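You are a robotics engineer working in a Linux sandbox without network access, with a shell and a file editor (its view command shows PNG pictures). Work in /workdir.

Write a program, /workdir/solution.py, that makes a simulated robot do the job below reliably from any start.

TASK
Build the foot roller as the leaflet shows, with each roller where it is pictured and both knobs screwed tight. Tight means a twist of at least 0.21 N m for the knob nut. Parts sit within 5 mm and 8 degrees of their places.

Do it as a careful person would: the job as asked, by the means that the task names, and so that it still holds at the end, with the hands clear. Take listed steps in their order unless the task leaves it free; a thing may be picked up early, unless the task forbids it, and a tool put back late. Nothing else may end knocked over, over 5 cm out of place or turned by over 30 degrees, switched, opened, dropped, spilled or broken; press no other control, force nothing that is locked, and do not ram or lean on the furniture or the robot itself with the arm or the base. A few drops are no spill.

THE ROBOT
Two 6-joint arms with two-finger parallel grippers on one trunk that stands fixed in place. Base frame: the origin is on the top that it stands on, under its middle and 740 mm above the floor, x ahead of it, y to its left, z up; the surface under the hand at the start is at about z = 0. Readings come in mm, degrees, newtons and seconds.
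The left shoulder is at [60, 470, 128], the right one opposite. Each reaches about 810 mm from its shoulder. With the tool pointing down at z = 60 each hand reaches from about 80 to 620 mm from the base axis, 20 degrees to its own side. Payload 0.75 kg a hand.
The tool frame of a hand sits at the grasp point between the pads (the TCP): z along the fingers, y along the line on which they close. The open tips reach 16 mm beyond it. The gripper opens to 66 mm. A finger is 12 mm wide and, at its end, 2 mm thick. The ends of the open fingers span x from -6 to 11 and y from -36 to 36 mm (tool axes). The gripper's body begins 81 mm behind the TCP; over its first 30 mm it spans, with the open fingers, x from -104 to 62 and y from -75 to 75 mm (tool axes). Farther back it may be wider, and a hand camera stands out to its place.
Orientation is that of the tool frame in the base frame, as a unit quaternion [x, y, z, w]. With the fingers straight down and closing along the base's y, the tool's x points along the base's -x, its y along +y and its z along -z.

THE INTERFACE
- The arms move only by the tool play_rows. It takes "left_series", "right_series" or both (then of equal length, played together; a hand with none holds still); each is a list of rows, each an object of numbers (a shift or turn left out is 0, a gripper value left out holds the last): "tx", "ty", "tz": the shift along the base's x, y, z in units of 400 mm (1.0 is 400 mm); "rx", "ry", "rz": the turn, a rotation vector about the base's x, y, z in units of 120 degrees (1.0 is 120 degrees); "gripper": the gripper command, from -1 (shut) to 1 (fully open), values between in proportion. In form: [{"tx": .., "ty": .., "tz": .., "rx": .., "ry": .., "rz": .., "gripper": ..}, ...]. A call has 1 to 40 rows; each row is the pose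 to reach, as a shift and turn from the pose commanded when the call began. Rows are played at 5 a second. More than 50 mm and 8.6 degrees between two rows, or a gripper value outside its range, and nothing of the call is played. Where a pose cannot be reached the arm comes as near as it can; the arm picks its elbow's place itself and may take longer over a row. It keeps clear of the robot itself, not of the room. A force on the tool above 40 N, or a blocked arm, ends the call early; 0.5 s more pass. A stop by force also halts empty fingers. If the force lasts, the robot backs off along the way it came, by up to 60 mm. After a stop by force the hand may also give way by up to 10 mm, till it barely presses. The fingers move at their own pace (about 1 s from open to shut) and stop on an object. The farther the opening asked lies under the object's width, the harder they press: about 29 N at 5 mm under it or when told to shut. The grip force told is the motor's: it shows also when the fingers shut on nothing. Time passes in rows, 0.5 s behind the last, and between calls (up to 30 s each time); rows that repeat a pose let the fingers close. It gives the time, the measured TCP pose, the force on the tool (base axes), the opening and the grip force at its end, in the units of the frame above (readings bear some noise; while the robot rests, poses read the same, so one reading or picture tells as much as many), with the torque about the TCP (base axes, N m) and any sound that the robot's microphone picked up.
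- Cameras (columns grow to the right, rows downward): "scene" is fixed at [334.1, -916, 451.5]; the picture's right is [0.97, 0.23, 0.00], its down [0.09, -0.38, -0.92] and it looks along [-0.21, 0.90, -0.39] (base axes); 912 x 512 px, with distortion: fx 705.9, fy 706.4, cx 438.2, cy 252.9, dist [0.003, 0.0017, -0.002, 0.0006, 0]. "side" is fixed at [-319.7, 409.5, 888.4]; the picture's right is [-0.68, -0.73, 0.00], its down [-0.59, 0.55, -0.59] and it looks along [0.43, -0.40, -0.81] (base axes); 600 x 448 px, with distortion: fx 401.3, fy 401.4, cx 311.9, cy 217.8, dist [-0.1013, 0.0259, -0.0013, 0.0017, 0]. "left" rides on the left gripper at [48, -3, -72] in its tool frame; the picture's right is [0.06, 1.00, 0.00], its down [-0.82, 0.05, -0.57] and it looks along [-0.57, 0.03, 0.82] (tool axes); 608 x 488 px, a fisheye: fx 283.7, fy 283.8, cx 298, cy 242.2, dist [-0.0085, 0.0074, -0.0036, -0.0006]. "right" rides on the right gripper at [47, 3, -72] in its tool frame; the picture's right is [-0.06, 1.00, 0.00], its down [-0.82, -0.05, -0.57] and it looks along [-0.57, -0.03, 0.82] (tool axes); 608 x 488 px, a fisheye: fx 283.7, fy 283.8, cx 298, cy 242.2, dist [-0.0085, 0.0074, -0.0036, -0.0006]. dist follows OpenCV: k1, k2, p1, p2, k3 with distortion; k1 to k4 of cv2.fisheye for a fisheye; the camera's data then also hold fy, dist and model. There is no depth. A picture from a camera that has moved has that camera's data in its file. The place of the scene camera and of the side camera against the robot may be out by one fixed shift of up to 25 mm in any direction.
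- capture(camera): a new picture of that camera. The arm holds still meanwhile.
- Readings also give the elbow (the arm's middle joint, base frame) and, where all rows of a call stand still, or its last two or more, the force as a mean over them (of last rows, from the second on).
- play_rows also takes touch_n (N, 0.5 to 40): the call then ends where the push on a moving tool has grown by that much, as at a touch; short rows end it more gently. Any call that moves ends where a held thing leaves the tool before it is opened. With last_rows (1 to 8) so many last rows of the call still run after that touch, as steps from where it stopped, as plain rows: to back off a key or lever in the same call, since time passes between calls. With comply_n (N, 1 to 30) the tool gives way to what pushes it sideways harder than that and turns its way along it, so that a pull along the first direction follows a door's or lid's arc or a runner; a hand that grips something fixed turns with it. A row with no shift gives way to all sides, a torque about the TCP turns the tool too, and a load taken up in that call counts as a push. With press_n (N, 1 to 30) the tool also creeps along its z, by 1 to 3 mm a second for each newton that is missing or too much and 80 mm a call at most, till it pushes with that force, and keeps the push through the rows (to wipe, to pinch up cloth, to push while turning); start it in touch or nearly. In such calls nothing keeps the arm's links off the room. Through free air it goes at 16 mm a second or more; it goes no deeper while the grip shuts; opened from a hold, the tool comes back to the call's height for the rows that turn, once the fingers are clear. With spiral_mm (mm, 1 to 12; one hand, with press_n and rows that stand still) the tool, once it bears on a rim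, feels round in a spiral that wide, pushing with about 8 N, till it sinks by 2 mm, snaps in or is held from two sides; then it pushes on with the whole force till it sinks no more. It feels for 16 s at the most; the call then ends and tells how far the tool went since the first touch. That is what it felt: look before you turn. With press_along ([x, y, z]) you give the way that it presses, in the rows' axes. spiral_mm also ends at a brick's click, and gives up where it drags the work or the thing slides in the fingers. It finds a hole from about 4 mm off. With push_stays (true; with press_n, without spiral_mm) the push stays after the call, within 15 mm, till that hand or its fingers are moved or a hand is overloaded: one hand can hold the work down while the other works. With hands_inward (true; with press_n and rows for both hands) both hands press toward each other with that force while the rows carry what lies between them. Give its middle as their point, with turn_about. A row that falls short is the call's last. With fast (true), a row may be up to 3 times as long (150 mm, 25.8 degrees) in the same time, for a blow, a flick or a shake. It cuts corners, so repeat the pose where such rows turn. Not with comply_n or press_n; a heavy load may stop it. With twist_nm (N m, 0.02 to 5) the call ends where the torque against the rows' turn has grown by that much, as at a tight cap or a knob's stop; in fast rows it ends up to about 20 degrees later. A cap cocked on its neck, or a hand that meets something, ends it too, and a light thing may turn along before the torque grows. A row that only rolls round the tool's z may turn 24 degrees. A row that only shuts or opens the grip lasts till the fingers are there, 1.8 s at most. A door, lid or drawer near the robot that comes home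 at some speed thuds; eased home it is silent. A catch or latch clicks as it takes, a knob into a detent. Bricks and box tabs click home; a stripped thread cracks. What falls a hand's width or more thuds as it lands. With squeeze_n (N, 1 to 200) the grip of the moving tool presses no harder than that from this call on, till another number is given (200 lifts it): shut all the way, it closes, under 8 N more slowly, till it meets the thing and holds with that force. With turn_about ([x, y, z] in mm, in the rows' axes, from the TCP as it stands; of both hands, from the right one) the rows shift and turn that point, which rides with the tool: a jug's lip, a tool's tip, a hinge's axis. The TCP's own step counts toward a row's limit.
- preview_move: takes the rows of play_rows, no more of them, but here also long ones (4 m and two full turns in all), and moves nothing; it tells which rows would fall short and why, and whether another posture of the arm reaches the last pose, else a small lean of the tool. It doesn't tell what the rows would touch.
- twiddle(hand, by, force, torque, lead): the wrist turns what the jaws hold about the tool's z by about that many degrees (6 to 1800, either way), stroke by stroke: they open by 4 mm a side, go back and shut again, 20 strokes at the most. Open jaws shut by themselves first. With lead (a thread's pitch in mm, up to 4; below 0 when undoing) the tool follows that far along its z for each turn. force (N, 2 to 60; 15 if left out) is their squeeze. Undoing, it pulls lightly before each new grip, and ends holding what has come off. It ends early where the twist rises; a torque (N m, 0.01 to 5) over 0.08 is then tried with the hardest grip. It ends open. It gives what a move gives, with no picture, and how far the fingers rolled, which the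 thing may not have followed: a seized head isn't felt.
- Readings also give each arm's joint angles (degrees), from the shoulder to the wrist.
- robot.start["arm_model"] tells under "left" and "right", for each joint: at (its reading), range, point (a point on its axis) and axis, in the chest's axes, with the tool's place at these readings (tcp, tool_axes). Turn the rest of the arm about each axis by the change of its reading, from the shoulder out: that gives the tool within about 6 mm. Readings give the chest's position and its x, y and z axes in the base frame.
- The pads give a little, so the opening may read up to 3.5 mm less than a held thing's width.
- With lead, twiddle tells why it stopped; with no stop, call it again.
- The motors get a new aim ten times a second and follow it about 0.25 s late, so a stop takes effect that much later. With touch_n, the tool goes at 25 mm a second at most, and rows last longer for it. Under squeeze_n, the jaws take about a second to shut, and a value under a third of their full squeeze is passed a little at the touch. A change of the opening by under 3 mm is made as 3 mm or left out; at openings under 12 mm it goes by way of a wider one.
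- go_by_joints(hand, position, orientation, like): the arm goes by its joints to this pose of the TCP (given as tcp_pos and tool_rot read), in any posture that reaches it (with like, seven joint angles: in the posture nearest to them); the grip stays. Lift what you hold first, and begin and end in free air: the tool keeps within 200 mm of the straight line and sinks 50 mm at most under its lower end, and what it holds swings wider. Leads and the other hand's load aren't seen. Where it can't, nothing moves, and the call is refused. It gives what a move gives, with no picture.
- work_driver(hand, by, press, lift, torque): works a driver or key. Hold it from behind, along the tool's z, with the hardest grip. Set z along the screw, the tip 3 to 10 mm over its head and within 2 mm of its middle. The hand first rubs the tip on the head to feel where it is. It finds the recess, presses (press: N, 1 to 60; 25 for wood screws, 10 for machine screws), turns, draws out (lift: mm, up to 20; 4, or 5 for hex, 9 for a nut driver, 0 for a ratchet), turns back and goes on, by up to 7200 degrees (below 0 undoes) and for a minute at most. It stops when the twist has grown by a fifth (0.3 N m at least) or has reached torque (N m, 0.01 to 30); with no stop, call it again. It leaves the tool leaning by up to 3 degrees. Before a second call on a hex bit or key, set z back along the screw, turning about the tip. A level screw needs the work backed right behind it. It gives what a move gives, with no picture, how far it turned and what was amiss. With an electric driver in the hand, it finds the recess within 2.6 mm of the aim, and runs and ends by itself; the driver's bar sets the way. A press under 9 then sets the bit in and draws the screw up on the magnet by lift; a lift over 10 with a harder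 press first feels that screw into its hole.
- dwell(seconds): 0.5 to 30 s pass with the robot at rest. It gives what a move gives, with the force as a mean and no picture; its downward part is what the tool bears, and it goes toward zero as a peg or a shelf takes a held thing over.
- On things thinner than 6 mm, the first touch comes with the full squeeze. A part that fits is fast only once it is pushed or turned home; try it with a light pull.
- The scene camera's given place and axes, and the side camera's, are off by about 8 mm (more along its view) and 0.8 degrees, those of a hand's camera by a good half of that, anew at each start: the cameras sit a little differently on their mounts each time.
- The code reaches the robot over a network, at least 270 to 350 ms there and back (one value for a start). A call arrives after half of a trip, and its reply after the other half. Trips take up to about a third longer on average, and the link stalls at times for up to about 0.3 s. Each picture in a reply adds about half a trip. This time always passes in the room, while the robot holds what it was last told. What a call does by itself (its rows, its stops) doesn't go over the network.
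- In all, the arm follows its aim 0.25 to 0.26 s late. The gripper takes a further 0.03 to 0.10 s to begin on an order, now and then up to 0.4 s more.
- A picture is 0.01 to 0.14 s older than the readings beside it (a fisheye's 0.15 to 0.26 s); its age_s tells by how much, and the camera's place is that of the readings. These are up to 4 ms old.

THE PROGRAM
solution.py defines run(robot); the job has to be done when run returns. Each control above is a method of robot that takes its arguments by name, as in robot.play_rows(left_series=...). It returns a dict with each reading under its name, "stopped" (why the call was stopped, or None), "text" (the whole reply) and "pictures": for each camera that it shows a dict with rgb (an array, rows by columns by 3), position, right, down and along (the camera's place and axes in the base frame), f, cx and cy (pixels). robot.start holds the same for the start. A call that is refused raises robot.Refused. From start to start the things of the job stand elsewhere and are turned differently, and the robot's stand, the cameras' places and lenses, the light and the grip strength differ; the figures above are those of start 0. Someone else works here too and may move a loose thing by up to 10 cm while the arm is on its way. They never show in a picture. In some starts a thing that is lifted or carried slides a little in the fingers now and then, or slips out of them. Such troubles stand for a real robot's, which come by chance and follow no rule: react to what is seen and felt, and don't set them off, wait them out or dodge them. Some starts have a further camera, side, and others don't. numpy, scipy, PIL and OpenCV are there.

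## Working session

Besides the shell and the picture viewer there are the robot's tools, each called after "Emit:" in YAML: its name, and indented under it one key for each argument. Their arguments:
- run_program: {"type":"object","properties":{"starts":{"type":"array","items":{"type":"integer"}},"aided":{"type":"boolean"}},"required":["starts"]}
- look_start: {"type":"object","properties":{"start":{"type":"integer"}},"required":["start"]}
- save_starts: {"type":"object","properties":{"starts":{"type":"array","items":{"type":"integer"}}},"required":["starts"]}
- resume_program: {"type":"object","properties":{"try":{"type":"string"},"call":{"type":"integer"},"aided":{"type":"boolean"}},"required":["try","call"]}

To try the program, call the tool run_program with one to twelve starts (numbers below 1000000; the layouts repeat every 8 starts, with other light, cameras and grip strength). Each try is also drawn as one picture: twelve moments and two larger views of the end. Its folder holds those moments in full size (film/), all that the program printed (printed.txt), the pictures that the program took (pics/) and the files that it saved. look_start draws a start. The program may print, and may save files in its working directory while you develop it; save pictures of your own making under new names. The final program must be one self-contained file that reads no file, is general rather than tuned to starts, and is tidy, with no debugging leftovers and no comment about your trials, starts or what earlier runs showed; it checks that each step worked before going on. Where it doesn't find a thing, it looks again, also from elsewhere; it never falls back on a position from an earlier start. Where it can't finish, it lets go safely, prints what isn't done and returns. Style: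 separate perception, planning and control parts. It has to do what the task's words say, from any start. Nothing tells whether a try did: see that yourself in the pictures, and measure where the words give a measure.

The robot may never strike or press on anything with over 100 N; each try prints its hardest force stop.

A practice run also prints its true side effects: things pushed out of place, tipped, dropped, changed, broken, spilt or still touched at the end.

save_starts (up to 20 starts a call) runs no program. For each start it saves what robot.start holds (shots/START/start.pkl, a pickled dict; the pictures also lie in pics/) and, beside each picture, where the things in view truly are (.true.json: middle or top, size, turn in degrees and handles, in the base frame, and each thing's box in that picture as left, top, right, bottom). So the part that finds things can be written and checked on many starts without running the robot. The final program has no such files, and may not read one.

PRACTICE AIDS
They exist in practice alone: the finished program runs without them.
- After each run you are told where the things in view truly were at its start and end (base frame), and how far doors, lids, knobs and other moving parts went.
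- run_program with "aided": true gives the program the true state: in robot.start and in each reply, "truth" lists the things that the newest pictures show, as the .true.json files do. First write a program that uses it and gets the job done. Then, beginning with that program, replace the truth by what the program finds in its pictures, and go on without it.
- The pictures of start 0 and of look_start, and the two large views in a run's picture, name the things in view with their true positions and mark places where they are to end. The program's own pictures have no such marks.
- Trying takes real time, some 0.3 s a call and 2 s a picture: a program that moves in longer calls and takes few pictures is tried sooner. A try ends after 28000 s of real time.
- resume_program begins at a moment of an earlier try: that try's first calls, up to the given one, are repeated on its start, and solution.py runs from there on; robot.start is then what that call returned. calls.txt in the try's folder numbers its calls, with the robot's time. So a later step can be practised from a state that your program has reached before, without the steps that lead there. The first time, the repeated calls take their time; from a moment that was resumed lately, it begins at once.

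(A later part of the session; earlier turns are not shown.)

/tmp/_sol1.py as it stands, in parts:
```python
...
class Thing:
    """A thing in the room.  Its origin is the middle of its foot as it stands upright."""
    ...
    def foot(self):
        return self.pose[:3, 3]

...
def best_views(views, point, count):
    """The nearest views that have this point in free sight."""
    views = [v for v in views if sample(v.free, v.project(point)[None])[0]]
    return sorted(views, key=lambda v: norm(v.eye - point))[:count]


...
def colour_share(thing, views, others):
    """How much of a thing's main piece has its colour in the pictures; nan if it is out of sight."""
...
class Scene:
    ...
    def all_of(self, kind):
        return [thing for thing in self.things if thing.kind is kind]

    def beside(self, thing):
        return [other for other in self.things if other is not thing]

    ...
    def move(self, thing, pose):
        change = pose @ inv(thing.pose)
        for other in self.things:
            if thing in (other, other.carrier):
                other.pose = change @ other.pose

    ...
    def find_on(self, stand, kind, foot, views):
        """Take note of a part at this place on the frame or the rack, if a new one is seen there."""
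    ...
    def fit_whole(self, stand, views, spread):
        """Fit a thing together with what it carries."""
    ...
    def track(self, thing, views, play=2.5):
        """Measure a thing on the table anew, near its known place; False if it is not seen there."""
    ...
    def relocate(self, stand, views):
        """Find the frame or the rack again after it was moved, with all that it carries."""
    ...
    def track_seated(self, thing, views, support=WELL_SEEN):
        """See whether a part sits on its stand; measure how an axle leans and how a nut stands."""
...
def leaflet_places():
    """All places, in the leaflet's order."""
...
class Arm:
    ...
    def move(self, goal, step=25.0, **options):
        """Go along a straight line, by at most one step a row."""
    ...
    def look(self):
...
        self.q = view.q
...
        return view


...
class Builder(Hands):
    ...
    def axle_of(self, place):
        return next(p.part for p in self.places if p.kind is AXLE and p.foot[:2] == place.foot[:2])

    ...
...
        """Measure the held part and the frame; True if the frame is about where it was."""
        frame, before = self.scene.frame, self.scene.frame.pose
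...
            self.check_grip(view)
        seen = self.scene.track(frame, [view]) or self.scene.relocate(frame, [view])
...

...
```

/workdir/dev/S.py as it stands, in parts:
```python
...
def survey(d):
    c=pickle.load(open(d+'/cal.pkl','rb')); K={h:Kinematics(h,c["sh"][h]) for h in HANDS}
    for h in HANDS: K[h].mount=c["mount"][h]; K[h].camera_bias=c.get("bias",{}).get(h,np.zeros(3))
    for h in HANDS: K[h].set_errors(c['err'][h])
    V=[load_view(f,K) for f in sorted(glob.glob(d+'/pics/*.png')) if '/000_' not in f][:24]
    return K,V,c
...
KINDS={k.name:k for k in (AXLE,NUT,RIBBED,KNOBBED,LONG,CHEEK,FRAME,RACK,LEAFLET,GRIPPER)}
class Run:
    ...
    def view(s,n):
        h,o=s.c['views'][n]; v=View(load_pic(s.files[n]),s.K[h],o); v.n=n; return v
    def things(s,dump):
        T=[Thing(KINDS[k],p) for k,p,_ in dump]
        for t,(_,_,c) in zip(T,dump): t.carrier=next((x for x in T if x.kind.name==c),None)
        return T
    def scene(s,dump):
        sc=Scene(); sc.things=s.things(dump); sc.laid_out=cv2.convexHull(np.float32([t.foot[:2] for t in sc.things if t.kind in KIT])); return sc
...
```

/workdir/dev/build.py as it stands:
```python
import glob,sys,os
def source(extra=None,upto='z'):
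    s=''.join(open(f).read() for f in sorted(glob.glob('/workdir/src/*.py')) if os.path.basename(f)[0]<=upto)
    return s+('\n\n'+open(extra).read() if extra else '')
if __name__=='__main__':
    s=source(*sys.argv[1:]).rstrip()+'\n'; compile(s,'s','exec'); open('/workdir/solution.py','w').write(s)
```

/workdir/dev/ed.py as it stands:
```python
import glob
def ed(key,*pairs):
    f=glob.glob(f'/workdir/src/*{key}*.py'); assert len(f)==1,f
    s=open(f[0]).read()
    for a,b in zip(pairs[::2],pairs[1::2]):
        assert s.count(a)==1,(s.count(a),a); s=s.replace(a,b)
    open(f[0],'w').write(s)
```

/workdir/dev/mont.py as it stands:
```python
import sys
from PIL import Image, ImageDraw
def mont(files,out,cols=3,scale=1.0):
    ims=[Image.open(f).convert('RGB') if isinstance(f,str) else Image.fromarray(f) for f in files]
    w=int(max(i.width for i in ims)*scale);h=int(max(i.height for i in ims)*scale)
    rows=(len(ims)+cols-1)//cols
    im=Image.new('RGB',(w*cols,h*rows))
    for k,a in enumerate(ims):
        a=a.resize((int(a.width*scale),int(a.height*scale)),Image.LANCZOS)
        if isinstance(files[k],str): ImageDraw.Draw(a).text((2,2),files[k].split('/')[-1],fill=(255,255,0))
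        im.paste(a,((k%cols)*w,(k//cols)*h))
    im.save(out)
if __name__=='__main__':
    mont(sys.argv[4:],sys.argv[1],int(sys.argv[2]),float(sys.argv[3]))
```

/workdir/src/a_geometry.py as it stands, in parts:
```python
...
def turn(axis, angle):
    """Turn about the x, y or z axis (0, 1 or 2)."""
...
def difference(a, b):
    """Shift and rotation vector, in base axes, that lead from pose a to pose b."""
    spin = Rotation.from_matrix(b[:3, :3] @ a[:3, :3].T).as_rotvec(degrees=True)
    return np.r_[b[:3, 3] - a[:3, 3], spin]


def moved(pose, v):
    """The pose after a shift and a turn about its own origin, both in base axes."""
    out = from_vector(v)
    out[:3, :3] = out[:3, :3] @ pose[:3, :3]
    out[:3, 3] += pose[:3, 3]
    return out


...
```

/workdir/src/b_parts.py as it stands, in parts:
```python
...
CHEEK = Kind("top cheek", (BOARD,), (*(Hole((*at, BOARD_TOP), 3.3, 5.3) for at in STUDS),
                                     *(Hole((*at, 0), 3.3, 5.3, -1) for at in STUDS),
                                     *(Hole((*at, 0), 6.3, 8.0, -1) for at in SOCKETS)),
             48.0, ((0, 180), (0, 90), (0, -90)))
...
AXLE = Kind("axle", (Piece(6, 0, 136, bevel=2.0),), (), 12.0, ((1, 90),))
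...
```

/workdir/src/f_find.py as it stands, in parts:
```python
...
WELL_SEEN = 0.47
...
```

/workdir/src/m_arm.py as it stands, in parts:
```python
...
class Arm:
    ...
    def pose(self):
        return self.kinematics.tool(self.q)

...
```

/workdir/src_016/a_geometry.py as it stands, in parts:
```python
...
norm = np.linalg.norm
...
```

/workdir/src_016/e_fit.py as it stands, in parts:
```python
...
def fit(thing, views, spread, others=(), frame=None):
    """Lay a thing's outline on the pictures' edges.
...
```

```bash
        return shift(*nudge, 0) @ pose @ inv(self.arm.grip)

    def measure_frame(self, view):
        """Measure the held part and the frame; True if the frame is about where it was."""
        frame, before = self.scene.frame, self.scene.frame.pose
        if self.arm.load:
            self.check_grip(view)
        seen = self.scene.track(frame, [view]) or self.scene.relocate(frame, [view])
        return seen and norm(difference(before, frame.pose)) < 10

    def fetch(self, place):
        """Pick up a part for this place, first standing it up or passing it on if need be."""
        for _ in range(5):
            grasp = choose_fetch(self.kinematics, self.scene, place)
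            if grasp.cost < np.inf:
                self.pick(grasp)
                return
            grasp = choose_relay(self.kinematics, self.scene, place)
            if grasp.cost == np.inf:
                break
            self.pick(grasp)
            self.put_down(self.spot(place))
        raise Trouble(f"no {place.kind.name} can be fetched")

    def approach(self, place):
        """Carry the held part to where the camera sees its place, and measure both."""
        arm, scene = self.arm, self.scene
        for _ in range(3):
            delivery = choose_delivery(arm.kinematics, scene, place, arm.grip, arm.load)
            if delivery.cost == np.inf:
                raise Trouble(f"the place of the {place.name} cannot be reached with this grip")
            room = self.room()
            hover = hover_pose(room, delivery.pose, place.kind)
            with self.trying(delivery.pose):
                if place.kind is AXLE and norm(difference(arm.pose, hover) * (1, 1, 0, 1, 1, 1)) > 15:
                    self.go(room.highest(hover, 115))
                    if not self.measure_frame(arm.look()):
                        continue
                    hover = hover_pose(room, self.target(place, delivery.spin, BOARD_TOP), AXLE)
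                    arm.move(hover, 18, rest=2)
                else:
                    self.go(hover)
            view = arm.look()
            if not self.measure_frame(view):
                scene.mishaps.append(delivery.pose)
                continue
            if place.kind in ROLLERS:
                scene.track_seated(self.axle_of(place), [view], 0.35)
            if norm(difference(self.target(place, delivery.spin, HANDLING[place.kind].mouth), delivery.pose)) < 9:
                return delivery
        raise Trouble("the frame was not seen clearly")

    def line_up(self, place, spin, nudge):
        """Bring the held part just over the mouth of its place."""
        arm, height = self.arm, HANDLING[place.kind].mouth + 7
        if place.kind is not AXLE:
            arm.move(self.target(place, spin, max(self.level(arm.load) - 15, height + 5), nudge), 15)
        for _ in range(4):
            goal = self.target(place, spin, height, nudge)
            if norm(difference(arm.pose, goal)) > 4:
                arm.move(goal, 8)
            arm.settle(goal, arm.grip[:3, 3], height=2, spin=0.35 if place.kind is CHEEK else 3)
            if arm.pushing:
                self.rise(15, 6)
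            self.check_grip(arm.look())
            miss = (self.target(place, spin, height, nudge) @ arm.grip)[:3, 3] - arm.load.foot
            if norm(miss[:2]) < 1.3 and abs(miss[2]) < 4:
                return

    def insert(self, place):
        """Bring the held part down into or onto its place; it is still held afterward."""
        arm, mouth = self.arm, HANDLING[place.kind].mouth
        for nudge in NUDGES:
            delivery = self.approach(place)
            self.line_up(place, delivery.spin, nudge)
            depth = min(mouth - delivery.height + 0.5, 13)
            arm.move(self.target(place, delivery.spin, mouth - depth, nudge), 3, lead=1, touching=True)
            if self.level(arm.load) < mouth - 0.45 * depth:
                if self.level(arm.load) > delivery.height + 1.5:
                    arm.move(self.target(place, delivery.spin, delivery.height, nudge), 6, touching=True)
                self.check_grip(arm.look())
                if self.level(arm.load) < mouth - 0.5 * depth and angle_between(arm.load.axis, UP) < 5:
                    return
            arm.relax()
            self.rise(mouth + 25 - self.level(arm.load), 6)
        self.scene.mishaps.append(delivery.pose)
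        raise Trouble(f"the {place.name} does not go into place")

    def inspect(self, place):
        """Look whether a part sits at this place: from where the hand is, then from either side."""
        scene = self.scene
        for pose in itertools.chain([None], side_views(self.room(), scene.frame, place)):
            if pose is not None:
                self.go(pose)
            view = self.arm.look()
            self.measure_frame(view)
            place.part = scene.find_on(scene.frame, place.kind, place.foot, [view])
            if place.part:
                return

    def bring(self, place):
        """Fetch a part, set it at its place and see that it sits there."""
        if self.arm.load is None:
            self.fetch(place)
        self.insert(place)
        self.scene.things.remove(self.arm.load)
        self.release()
        self.rise(CLEAR_HEIGHT - 10 - self.arm.pose[2, 3])
        self.inspect(place)
        if place.part is None:
            raise Trouble(f"the {place.name} is not seen at its place")

    def tighten(self, place):
        """Screw a nut down with one hand while the other keeps the frame from turning."""
        nut = place.part
        steady, grasp = choose_tightening(self.kinematics, self.scene, place)
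        if grasp.cost == np.inf:
            raise Trouble(f"the {place.name} cannot be reached for turning")
        nut.pose = grasp.pose @ grasp.grip
        self.close_on(steady)
        self.arm.steadying = True
        self.close_on(replace(grasp, pose=nut.pose @ inv(grasp.grip)))
        with self.trying(grasp.pose):
            self.turn_home(nut.pose @ inv(grasp.grip), grasp.opening)
        self.arm.relax()
        self.arm.set_opening(grasp.opening)
        self.rise(25, 8)
        seen = self.scene.track_seated(nut, [self.arm.look()], 0.35)
        self.withdraw()
        if not seen or self.level(nut) > CHEEK_TOP + 3.5:
            raise Trouble(f"the {place.name} is not seen to sit on the cheek")

    def turn_home(self, start, opening):
        """Turn the gripped nut stroke by stroke, and by small steps once it bears, till it is tight."""
        arm, home = self.arm, self.arm.q[5]
        lowest = self.scene.frame.foot[2] + CHEEK_TOP + HANDLING[NUT].hold + 1
        for stroke in range(MOST_STROKES):
            if stroke % 6 == 0 and start[2, 3] > lowest + 2:
                arm.move(raised(arm.pose, -1.0), 1, lead=1, touching=True)
            arm.roll(home + STROKE, 15, twist_nm=0.12)
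            while arm.q[5] < home + STROKE - 6 and arm.twist < TIGHT:
                arm.roll(max(arm.aim[5], arm.q[5]) + 4, 2)
            if abs(arm.opening - NUT.width) > 4.5:
                raise Trouble("the knob nut is no longer between the fingers")
            if arm.twist >= TIGHT:
                return
            arm.set_opening(opening)
            arm.roll(home, 22)
            goal = raised(start, max(-stroke / 3, lowest - start[2, 3]))
            arm.settle(goal, across=1.8, height=2.5, tilt=1.5, tries=2)
            arm.set_opening(0)
        raise Trouble("the knob nut does not come tight")

    def recover(self, place, attempt):
        """Get clear, and look how things stand before the next attempt."""
        near = self.arm.pose[:3, 3]
        for arm in (self.arm, self.other):
            self.scene.things = [t for t in self.scene.things if t.carrier is not arm.body or t is arm.load]
        if place.part not in self.scene.things:
            place.part = None
        self.withdraw()
        if not place.part and self.scene.missing[place.kind] and norm((near - self.spot(place))[:2]) < 50:
            self.inspect(place)
        self.search(near)
        if self.arm.load and attempt % 2 == 0:
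            self.put_down(self.spot(place))

    def complete(self, place):
        for attempt in range(ATTEMPTS):
            try:
                if attempt:
                    self.recover(place, attempt)
                if place.part is None:
                    self.bring(place)
                if place.kind is NUT:
                    self.tighten(place)
                place.done = True
                return
            except Trouble as trouble:
                print(f"{place.name}: {trouble}")

    def build(self):
        self.survey()
        for place in self.places:
            self.complete(place)
            if not place.done and place.kind is not NUT:
                return

    def finish(self):
        """Put down what is still held and take the hands away."""
        for arm in (self.arm, self.other):
            if arm is self.arm or arm.load:
                self.use(arm.hand)
                self.withdraw()
                if self.arm.load:
                    self.put_down(self.arm.pose[:3, 3])
        self.park()


def run(robot):
    builder = Builder(robot)
    for step in (builder.build, builder.finish):
        try:
            step()
        except Trouble as trouble:
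            print(f"Stopped: {trouble}")
    undone = [place.name for place in builder.places if not place.done]
    print("Not done: " + ", ".join(undone) if undone else "The foot roller is built and both knobs are tight.")
E
python3 - <<'E'
from ed import ed
ed('a_geom','from collections import Counter\n','from collections import Counter\nfrom contextlib import contextmanager\n',
'''    def __init__(self, shoulder):
        self.shoulder = np.asarray(shoulder, float)''','''    def __init__(self, hand, shoulder):
        self.hand, self.shoulder = hand, np.asarray(shoulder, float)''')
ed('c_camera','def __init__(self, picture, hand, kinematics, opening):','def __init__(self, picture, kinematics, opening):',
'= hand, kinematics, opening','= kinematics.hand, kinematics, opening',
'return Kinematics(np.add(','return Kinematics(hand, np.add(')
ed('m_arm','''class Slipped(Trouble):
    """The held part has left the fingers."""


''','','''    def __init__(self, robot, hand, kinematics):
        self.robot, self.hand, self.kinematics = robot, hand, kinematics
        self.load = self.grip = None
''','''    def __init__(self, robot, kinematics):
        self.robot, self.hand, self.kinematics = robot, kinematics.hand, kinematics
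        self.body = Thing(GRIPPER, np.eye(4))
        self.load = self.grip = None
        self.squeezing = self.steadying = False
''','''        if self.load is not None:
            self.load.pose = self.pose @ self.grip

    def forget_aim''','''        self.twist = -self.pose[:3, 2] @ reply[self.hand + "_torque"]
        self._carry()

    def _carry(self):
        self.body.pose = self.pose
        if self.load is not None:
            self.load.pose = self.pose @ self.grip

    def forget_aim''','''            raise Slipped(f"the {self.load.kind.name} slipped out of the fingers")''','''            name, self.load = self.load.kind.name, None
            raise Trouble(f"the {name} slipped out of the fingers")''',
'''    def set_opening(self, opening):
''','''    def relax(self):
        """Stop pressing on what the hand touches."""
        self.follow([self.q], touching=True)

    def roll(self, angle, step, **options):
        """Turn the last joint alone to this angle."""
        count = int(abs(angle - self.aim[5]) / step) + 1
        self.play(np.linspace(self.aim, np.r_[self.aim[:5], angle], count + 1)[1:], **options)
        if self.reply["stopped"] and not options:
            raise Trouble(f"the {self.hand} wrist was stopped: {self.reply['stopped']}")

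    def set_opening(self, opening):
        self.squeezing = opening == 0
''','''        view = View(self.picture(), self.hand, self.kinematics, self.opening)
        self.q = view.q
        if self.load is not None:
            self.load.pose = self.pose @ self.grip
''','''        view = View(self.picture(), self.kinematics, self.opening)
        self.q = view.q
        self._carry()
''')
s=open('S.py').read()
s=s.replace('OTHER_HAND','GRIPPER').replace("View(load_pic(f),h,K[h],opening)","View(load_pic(f),K[h],opening)").replace('Kinematics(c["sh"][h])','Kinematics(h,c["sh"][h])').replace("Kinematics(c['sh'][h])","Kinematics(h,c['sh'][h])").replace("View(load_pic(s.files[n]),h,s.K[h],o)","View(load_pic(s.files[n]),s.K[h],o)").replace("sc.missing=Counter(); ","sc.laid_out=cv2.convexHull(np.float32([t.foot[:2] for t in sc.things if t.kind in KIT])); ")
open('S.py','w').write(s)
E
cat evalfind.py; python3 -c "from S import *"
```

```text
from S import *
_c=Overhead.confirm; LOG=[]
def c(s,t,k): r=_c(s,t,k); LOG.append((r,t)); return r
Overhead.confirm=c
for d in sys.argv[1:]:
    K,V,_=survey('/workdir/runs/'+d); sc=Scene(); LOG.clear(); t0=time.time(); sc.take_stock(V,False)
    good=[(round(r,2),t.kind.name) for r,t in LOG if t in sc.things]; bad=[(round(r,2),t.kind.name,round(min(norm(t.middle-o.middle) for o in sc.things))) for r,t in LOG if t not in sc.things and not any(o.kind is t.kind and norm(o.foot-t.foot)<25 for o in sc.things)]
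    print(d,round(time.time()-t0),[k.name for k in +sc.missing],[(float(a),b) for a,b in sorted(good)[:2]],[(float(a),b,c) for a,b,c in sorted(bad)[-3:]],'label',[round(float(label_lead(sc.all_of(k)[0],V)),2) for k in (FRAME,CHEEK)],flush=True)
```

```bash
cd /workdir/dev; wc -l ../src/*.py; grep -n "squeezing\|def roll\|def relax" ../src/m_arm.py; cat > evalseat.py <<'E'
from S import *
import S
_f=fit; L=[]
def f2(*a,**k): r=_f(*a,**k); L.append(r); return r
S.fit=f2
def test(sc,t,vs):
    L.clear(); ok=sc.track_seated(t,vs); r=max(L,key=lambda r:r.evidence); return f"{'Y' if ok else 'n'} {r.support:.2f}/{r.count} c{colour_share(replace(t,pose=r.pose),vs,sc.beside(t)):.2f}"
for d in sys.argv[1:]:
    R=Run(d); st=R.c['states']; ns=sorted(st); P=leaflet_places()
    K,V,_=survey(R.d); sc=R.scene(st[ns[0]]['things'])
    print(d,'rack',[test(sc,a,best_views(V,a.top,5)) for a in sc.all_of(AXLE)],'empty frame',[test(sc,t,best_views(V,t.top,5)) for t in [Thing(AXLE,p.pose(sc.frame,5)) for p in P[:3]]])
    last=0
    for n in ns:
        k=sum(st[n]['done'])
        if k==last or n not in R.files: continue
        last=k; sc=R.scene(st[n]['things']); p=P[k-1]; v=R.view(n)
        t=min(sc.all_of(p.kind),key=lambda t:norm(t.foot-p.pose(sc.frame,p.foot[2])[:3,3])); sc.things.remove(t)
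        L.clear(); ok=sc.track(sc.frame,[v]); fr=f'frame {ok} {L[-1].support:.2f}/{L[-1].count}'
        t=Thing(p.kind,p.pose(sc.frame,p.foot[2]),sc.frame); a=test(sc,t,[v]); sc.things.append(t)
        nxt=[q for q in P[k:] if q.foot[:2]==p.foot[:2]][:1]+[q for q in P[k:k+1]]
        print('  ',n,p.name,fr,'|',a,len(best_views([v],t.top,5)),'| absent',[(q.kind.name[:4],test(sc,Thing(q.kind,q.pose(sc.frame,q.foot[2])),[v])) for q in nxt])
E
python3 evalseat.py 013_start3 013_start5 > /tmp/a.txt & python3 evalseat.py 013_start0 013_start1; wait; cat /tmp/a.txt
```

```text
   211 ../src/a_geometry.py
   176 ../src/b_parts.py
   101 ../src/c_camera.py
   129 ../src/d_calib.py
   186 ../src/e_fit.py
   135 ../src/f_find.py
   162 ../src/g_scene.py
   142 ../src/h_plan.py
   286 ../src/i_choose.py
   179 ../src/m_arm.py
   440 ../src/p_job.py
  2147 total
13:        self.squeezing = self.steadying = False
155:    def relax(self):
159:    def roll(self, angle, step, **options):
167:        self.squeezing = opening == 0
013_start0 rack ['Y 0.57/279 c0.95', 'Y 0.61/245 c0.94', 'Y 0.55/226 c0.83'] empty frame ['n 0.25/226 c0.67', 'n 0.24/278 c0.80', 'n 0.21/251 c0.64']
   81 right axle frame True 0.69/195 | Y 0.60/81 c0.97 1 | absent [('knob', 'n 0.16/57 c0.06'), ('axle', 'n 0.28/51 c0.74')]
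   108 middle axle frame True 0.69/243 | Y 0.63/80 c0.97 1 | absent [('long', 'n 0.10/67 c0.01'), ('axle', 'n 0.29/42 c0.57')]
   134 left axle frame True 0.64/316 | Y 0.57/81 c0.98 1 | absent [('ribb', 'n 0.15/59 c0.87'), ('ribb', 'n 0.15/59 c0.87')]
   161 ribbed roller of step 3 frame True 0.70/466 | n 0.44/58 c0.88 1 | absent [('knob', 'n 0.25/64 c0.07'), ('long', 'n 0.11/54 c0.01')]
   188 long roller of step 3 frame True 0.66/381 | Y 0.82/57 c0.96 1 | absent [('long', 'n 0.22/96 c0.58'), ('knob', 'n 0.24/38 c0.03')]
   211 knobbed roller of step 3 frame True 0.73/439 | Y 0.71/48 c0.96 1 | absent [('ribb', 'n 0.20/58 c0.07'), ('knob', 'n 0.19/34 c0.13')]
   239 knobbed roller of step 4 frame True 0.69/288 | Y 0.67/63 c0.86 1 | absent [('ribb', 'n 0.17/74 c0.13'), ('ribb', 'n 0.00/0 cnan')]
013_start1 rack ['Y 0.69/217 c0.90', 'Y 0.63/210 c0.98', 'Y 0.63/225 c0.82'] empty frame ['n 0.24/219 c0.73', 'n 0.27/261 c0.88', 'n 0.24/243 c0.61']
   82 right axle frame True 0.73/193 | Y 0.57/79 c0.99 1 | absent [('knob', 'n 0.19/54 c0.09'), ('axle', 'n 0.33/62 c0.79')]
   114 middle axle frame True 0.69/237 | Y 0.58/81 c0.99 1 | absent [('long', 'n 0.10/65 c0.01'), ('axle', 'n 0.32/59 c0.57')]
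   144 left axle frame True 0.69/306 | Y 0.59/80 c1.00 1 | absent [('ribb', 'n 0.16/56 c0.82'), ('ribb', 'n 0.16/56 c0.82')]
   168 ribbed roller of step 3 frame True 0.72/410 | n 0.45/39 c0.92 1 | absent [('knob', 'n 0.20/53 c0.05'), ('long', 'n 0.14/51 c0.02')]
   193 long roller of step 3 frame True 0.69/353 | Y 0.72/59 c0.95 1 | absent [('long', 'n 0.20/95 c0.60'), ('knob', 'n 0.13/31 c0.06')]
   228 knobbed roller of step 3 frame True 0.72/453 | Y 0.69/54 c0.92 1 | absent [('ribb', 'n 0.19/63 c0.11'), ('knob', 'n 0.15/31 c0.07')]
013_start3 rack ['Y 0.65/244 c0.71', 'Y 0.64/241 c0.84', 'Y 0.58/239 c0.52'] empty frame ['n 0.28/271 c0.58', 'n 0.25/303 c0.70', 'n 0.27/267 c0.70']
   85 right axle frame True 0.68/231 | Y 0.56/87 c1.00 1 | absent [('knob', 'n 0.15/58 c0.11'), ('axle', 'n 0.29/68 c0.67')]
   114 middle axle frame True 0.70/282 | Y 0.59/84 c1.00 1 | absent [('long', 'n 0.13/66 c0.01'), ('axle', 'n 0.32/61 c0.92')]
   140 left axle frame True 0.67/314 | Y 0.58/76 c1.00 1 | absent [('ribb', 'n 0.18/52 c0.81'), ('ribb', 'n 0.18/52 c0.81')]
   165 ribbed roller of step 3 frame True 0.68/449 | Y 0.52/47 c0.88 1 | absent [('knob', 'n 0.22/59 c0.09'), ('long', 'n 0.16/53 c0.01')]
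   190 long roller of step 3 frame True 0.64/385 | Y 0.71/68 c0.91 1 | absent [('long', 'n 0.21/101 c0.44'), ('knob', 'n 0.15/25 c0.06')]
   216 knobbed roller of step 3 frame True 0.67/465 | Y 0.66/50 c0.94 1 | absent [('ribb', 'n 0.21/59 c0.05'), ('knob', 'n 0.20/36 c0.33')]
   242 knobbed roller of step 4 frame True 0.60/260 | Y 0.63/61 c0.90 1 | absent [('ribb', 'n 0.25/78 c0.10'), ('ribb', 'n 0.00/0 cnan')]
   270 ribbed roller of step 4 frame True 0.56/263 | n 0.40/68 c0.85 1 | absent [('knob', 'n 0.23/72 c0.08'), ('ribb', 'n 0.00/0 cnan')]
   296 ribbed roller of step 5 frame True 0.51/514 | n 0.44/71 c0.80 1 | absent [('knob', 'n 0.27/89 c0.20'), ('long', 'n 0.20/79 c0.11')]
   328 long roller of step 5 frame True 0.48/557 | Y 0.71/85 c0.92 1 | absent [('knob', 'n 0.26/61 c0.20')]
   351 knobbed roller of step 5 frame True 0.53/472 | Y 0.63/74 c0.94 1 | absent [('ribb', 'n 0.23/99 c0.04'), ('knob', 'n 0.21/52 c0.17')]
   375 knobbed roller of step 6 frame True 0.54/288 | Y 0.68/94 c0.88 1 | absent [('ribb', 'n 0.00/0 cnan')]
   401 ribbed roller of step 6 frame True 0.59/366 | Y 0.57/104 c0.85 1 | absent [('top ', 'n 0.18/152 c0.00')]
   429 top cheek frame False 0.20/439 | Y 0.75/172 c0.59 1 | absent [('knob', 'n 0.12/63 c0.00')]
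013_start5 rack ['Y 0.67/173 c0.59', 'Y 0.70/218 c0.87', 'Y 0.65/232 c0.90'] empty frame ['n 0.22/279 c0.55', 'n 0.23/300 c0.72', 'n 0.20/221 c0.62']
   83 right axle frame True 0.68/239 | Y 0.71/80 c0.89 1 | absent [('knob', 'n 0.16/53 c0.12'), ('axle', 'n 0.16/62 c1.00')]
   112 middle axle frame True 0.71/287 | Y 0.72/79 c0.91 1 | absent [('long', 'n 0.10/58 c0.02'), ('axle', 'n 0.18/65 c1.00')]
   146 left axle frame True 0.65/506 | Y 0.63/79 c0.98 1 | absent [('ribb', 'n 0.22/56 c0.89'), ('ribb', 'n 0.22/56 c0.89')]
   171 ribbed roller of step 3 frame True 0.68/422 | n 0.44/49 c0.91 1 | absent [('knob', 'n 0.22/54 c0.04'), ('long', 'n 0.13/49 c0.01')]
   198 long roller of step 3 frame True 0.65/373 | Y 0.74/62 c0.94 1 | absent [('long', 'n 0.21/89 c0.51'), ('knob', 'n 0.12/26 c0.07')]
   223 knobbed roller of step 3 frame True 0.67/447 | Y 0.70/48 c0.93 1 | absent [('ribb', 'n 0.20/59 c0.08'), ('knob', 'n 0.16/34 c0.11')]
   248 knobbed roller of step 4 frame True 0.65/290 | Y 0.74/57 c0.93 1 | absent [('ribb', 'n 0.21/73 c0.22'), ('ribb', 'n 0.00/0 cnan')]
   279 ribbed roller of step 4 frame True 0.63/296 | n 0.44/65 c0.82 1 | absent [('knob', 'n 0.25/69 c0.11'), ('ribb', 'n 0.00/0 cnan')]
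   304 ribbed roller of step 5 frame True 0.62/507 | Y 0.54/68 c0.92 1 | absent [('knob', 'n 0.21/86 c0.09'), ('long', 'n 0.25/73 c0.35')]
   331 long roller of step 5 frame True 0.54/436 | Y 0.67/102 c0.97 1 | absent [('knob', 'n 0.23/77 c0.05')]
   357 knobbed roller of step 5 frame True 0.62/482 | Y 0.66/71 c0.94 1 | absent [('ribb', 'n 0.21/94 c0.06'), ('knob', 'n 0.23/49 c0.07')]
   382 knobbed roller of step 6 frame True 0.55/291 | Y 0.73/92 c0.95 1 | absent [('ribb', 'n 0.00/0 cnan')]
```

```bash
cd /workdir/dev; python3 - <<'E'
from ed import ed
ed('g_scene','def track_seated(self, thing, views, support=WELL_SEEN):','def track_seated(self, thing, views, support=0.34):',
'self.track_seated(thing, best_views(views, thing.top, 5)):','self.track_seated(thing, best_views(views, thing.top, 5), 0.44 if kind is AXLE else 0.34):',
'result = fit(thing, views, (0.8, 0.8, 0.8, 0, 0, 0.3), others)','play = 2.0 if thing.kind is CHEEK else 0.8\n            result = fit(thing, views, (play, play, 0.8, 0, 0, play / 2), others)')
ed('p_job','scene.track_seated(thing, [view], 0.35)','scene.track_seated(thing, [view])','scene.track_seated(self.axle_of(place), [view], 0.35)','scene.track_seated(self.axle_of(place), [view])','[self.arm.look()], 0.35)','[self.arm.look()])',
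'''            self.measure_frame(view)
            place.part = scene.find_on(scene.frame, place.kind, place.foot, [view])
''','''            place.part = scene.find_on(scene.frame, place.kind, place.foot, [view])
            self.measure_frame(view)
''')
E
cat > evalmoved.py <<'E'
from S import *
rng=np.random.default_rng(1)
for d in sys.argv[1:]:
    R=Run(d); out=[]
    F=[f for f in R.fits if f['tag']=='track' and f['kind'] in('frame','rack') and f['ok']]
    for f in F[::2]:
        sc=R.scene(f['scene']); v=R.view(f['views'][0][0]); t=sc.all_of(KINDS[f['kind']])[0]
        r0=sc.fit_whole(t,[v],(2.5,2.5,0,0,0,1.2)); row=[]
        for dist in (8,15,30,52,90):
            a=rng.uniform(0,360); dv=turn(2,a)[:3,0]*dist if dist!=52 else r0.pose[:3,0]*52
            sc.move(t,moved(r0.pose,np.r_[dv,0,0,rng.normal()*dist/8*(dist!=52)])); r=sc.fit_whole(t,[v],(2.5,2.5,0,0,0,1.2)); e=norm(difference(r.pose,r0.pose)); s=f'{r.support:.2f}/{r.count}({e:.0f})'
            if dist in(30,90): ok=sc.relocate(t,[v]); s+=f'->{"Y" if ok else "n"}{norm(difference(t.pose,r0.pose)):.0f}'
            row.append(s)
        print(d,f['n'],f['kind'],f'{r0.support:.2f}/{r0.count}',*row,flush=True)
E
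python3 evalmoved.py 013_start3 > /tmp/a.txt & python3 evalmoved.py 013_start5; wait; cat /tmp/a.txt
```

```text
013_start5 60 rack 0.66/226 0.66/226(0) 0.39/216(9) 0.25/232(27)->Y0 0.49/166(46) 0.12/267(91)->Y0
013_start5 70 frame 0.88/108 0.88/108(0) 0.63/107(12) 0.57/127(26)->Y0 0.62/152(52) 0.10/168(90)->Y0
013_start5 83 frame 0.71/256 0.70/256(0) 0.32/247(13) 0.14/244(30)->Y0 0.48/290(52) 0.11/319(92)->Y0
013_start5 88 rack 0.62/255 0.62/255(0) 0.35/272(13) 0.17/279(30)->Y0 0.36/192(52) 0.17/251(93)->Y0
013_start5 99 frame 0.83/191 0.82/190(0) 0.58/196(12) 0.22/227(22)->Y0 0.44/272(51) 0.15/184(91)->Y0
013_start5 115 rack 0.73/133 0.73/134(0) 0.58/122(11) 0.18/143(33)->Y30 0.37/176(50) 0.10/190(92)->Y31
013_start5 125 frame 0.58/335 0.58/335(0) 0.33/330(10) 0.34/332(23)->Y0 0.33/319(52) 0.10/270(96)->Y0
013_start5 146 frame 0.66/544 0.66/544(0) 0.28/498(12) 0.21/514(27)->Y0 0.46/435(52) 0.17/433(95)->Y0
013_start5 171 frame 0.67/437 0.67/440(0) 0.43/434(11) 0.17/470(24)->Y0 0.42/426(50) 0.26/271(91)->Y0
013_start5 198 frame 0.70/390 0.70/390(0) 0.30/361(13) 0.25/476(27)->n31 0.38/451(51) 0.17/249(92)->n90
013_start5 223 frame 0.69/464 0.69/464(0) 0.28/475(14) 0.23/506(28)->Y0 0.34/475(52) 0.15/434(89)->Y0
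013_start5 248 frame 0.71/309 0.70/309(0) 0.59/335(1) 0.16/305(28)->n30 0.39/189(51) 0.18/213(87)->n90
013_start5 279 frame 0.62/323 0.62/323(0) 0.47/322(4) 0.25/320(27)->n30 0.38/390(51) 0.19/446(91)->n90
013_start5 304 frame 0.64/515 0.64/515(0) 0.41/516(9) 0.36/474(27)->Y0 0.34/455(51) 0.13/455(94)->Y0
013_start5 331 frame 0.61/416 0.61/416(0) 0.61/415(0) 0.27/472(34)->Y0 0.32/340(52) 0.10/419(91)->Y0
013_start5 357 frame 0.66/498 0.66/498(0) 0.40/496(12) 0.19/527(28)->Y0 0.31/411(53) 0.09/416(84)->Y0
013_start5 382 frame 0.67/312 0.67/311(0) 0.32/302(11) 0.14/299(32)->n30 0.37/180(51) 0.18/110(87)->n90
013_start3 59 rack 0.72/313 0.71/313(0) 0.39/311(13) 0.31/270(27)->Y0 0.52/305(46) 0.29/287(86)->Y0
013_start3 70 frame 0.79/151 0.79/151(0) 0.57/144(4) 0.23/116(31)->Y52 0.49/200(52) 0.17/39(89)->Y52
013_start3 85 frame 0.70/263 0.70/263(0) 0.33/269(12) 0.22/297(30)->Y52 0.47/287(52) 0.20/151(89)->Y52
013_start3 90 rack 0.73/247 0.73/246(0) 0.61/253(11) 0.25/208(29)->Y0 0.69/213(46) 0.23/184(89)->Y0
013_start3 101 frame 0.75/270 0.76/270(0) 0.50/256(13) 0.23/327(28)->Y12 0.43/312(52) 0.16/287(92)->n91
013_start3 117 rack 0.83/182 0.83/182(0) 0.54/186(13) 0.16/181(30)->Y0 0.38/180(53) 0.16/82(89)->Y0
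013_start3 127 frame 0.70/324 0.70/324(0) 0.47/325(11) 0.41/315(20)->Y0 0.43/311(52) 0.14/204(86)->Y0
013_start3 140 frame 0.69/343 0.69/343(0) 0.26/359(14) 0.22/374(30)->Y0 0.44/259(52) 0.21/342(90)->Y0
013_start3 165 frame 0.68/467 0.68/467(0) 0.68/467(0) 0.26/424(30)->Y0 0.43/454(52) 0.19/509(91)->Y0
013_start3 190 frame 0.69/401 0.69/401(0) 0.29/429(12) 0.19/320(32)->Y0 0.41/478(50) 0.27/479(90)->n90
013_start3 216 frame 0.68/480 0.68/480(0) 0.68/480(0) 0.21/470(31)->Y0 0.36/446(51) 0.20/430(87)->Y0
013_start3 242 frame 0.64/282 0.64/282(0) 0.32/256(9) 0.27/318(30)->n30 0.30/170(44) 0.17/348(92)->n90
013_start3 270 frame 0.57/280 0.57/278(0) 0.29/280(14) 0.19/290(32)->n30 0.31/359(50) 0.29/209(91)->n90
013_start3 296 frame 0.52/522 0.52/524(0) 0.37/533(9) 0.31/524(29)->Y0 0.33/481(51) 0.17/365(91)->Y0
013_start3 328 frame 0.55/544 0.56/544(0) 0.28/552(14) 0.22/461(26)->Y0 0.26/455(51) 0.17/358(90)->Y0
013_start3 351 frame 0.57/492 0.57/492(0) 0.57/492(0) 0.19/496(27)->Y0 0.30/410(52) 0.14/537(89)->n90
013_start3 375 frame 0.64/320 0.64/317(0) 0.41/320(3) 0.18/366(26)->n30 0.32/178(46) 0.11/384(92)->n90
013_start3 401 frame 0.64/387 0.64/386(0) 0.28/336(16) 0.25/313(24)->n30 0.27/424(51) 0.16/230(92)->n91
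013_start3 444 frame 0.71/156 0.71/155(0) 0.12/161(15) 0.13/175(29)->Y0 0.30/132(47) 0.09/452(89)->Y0
```

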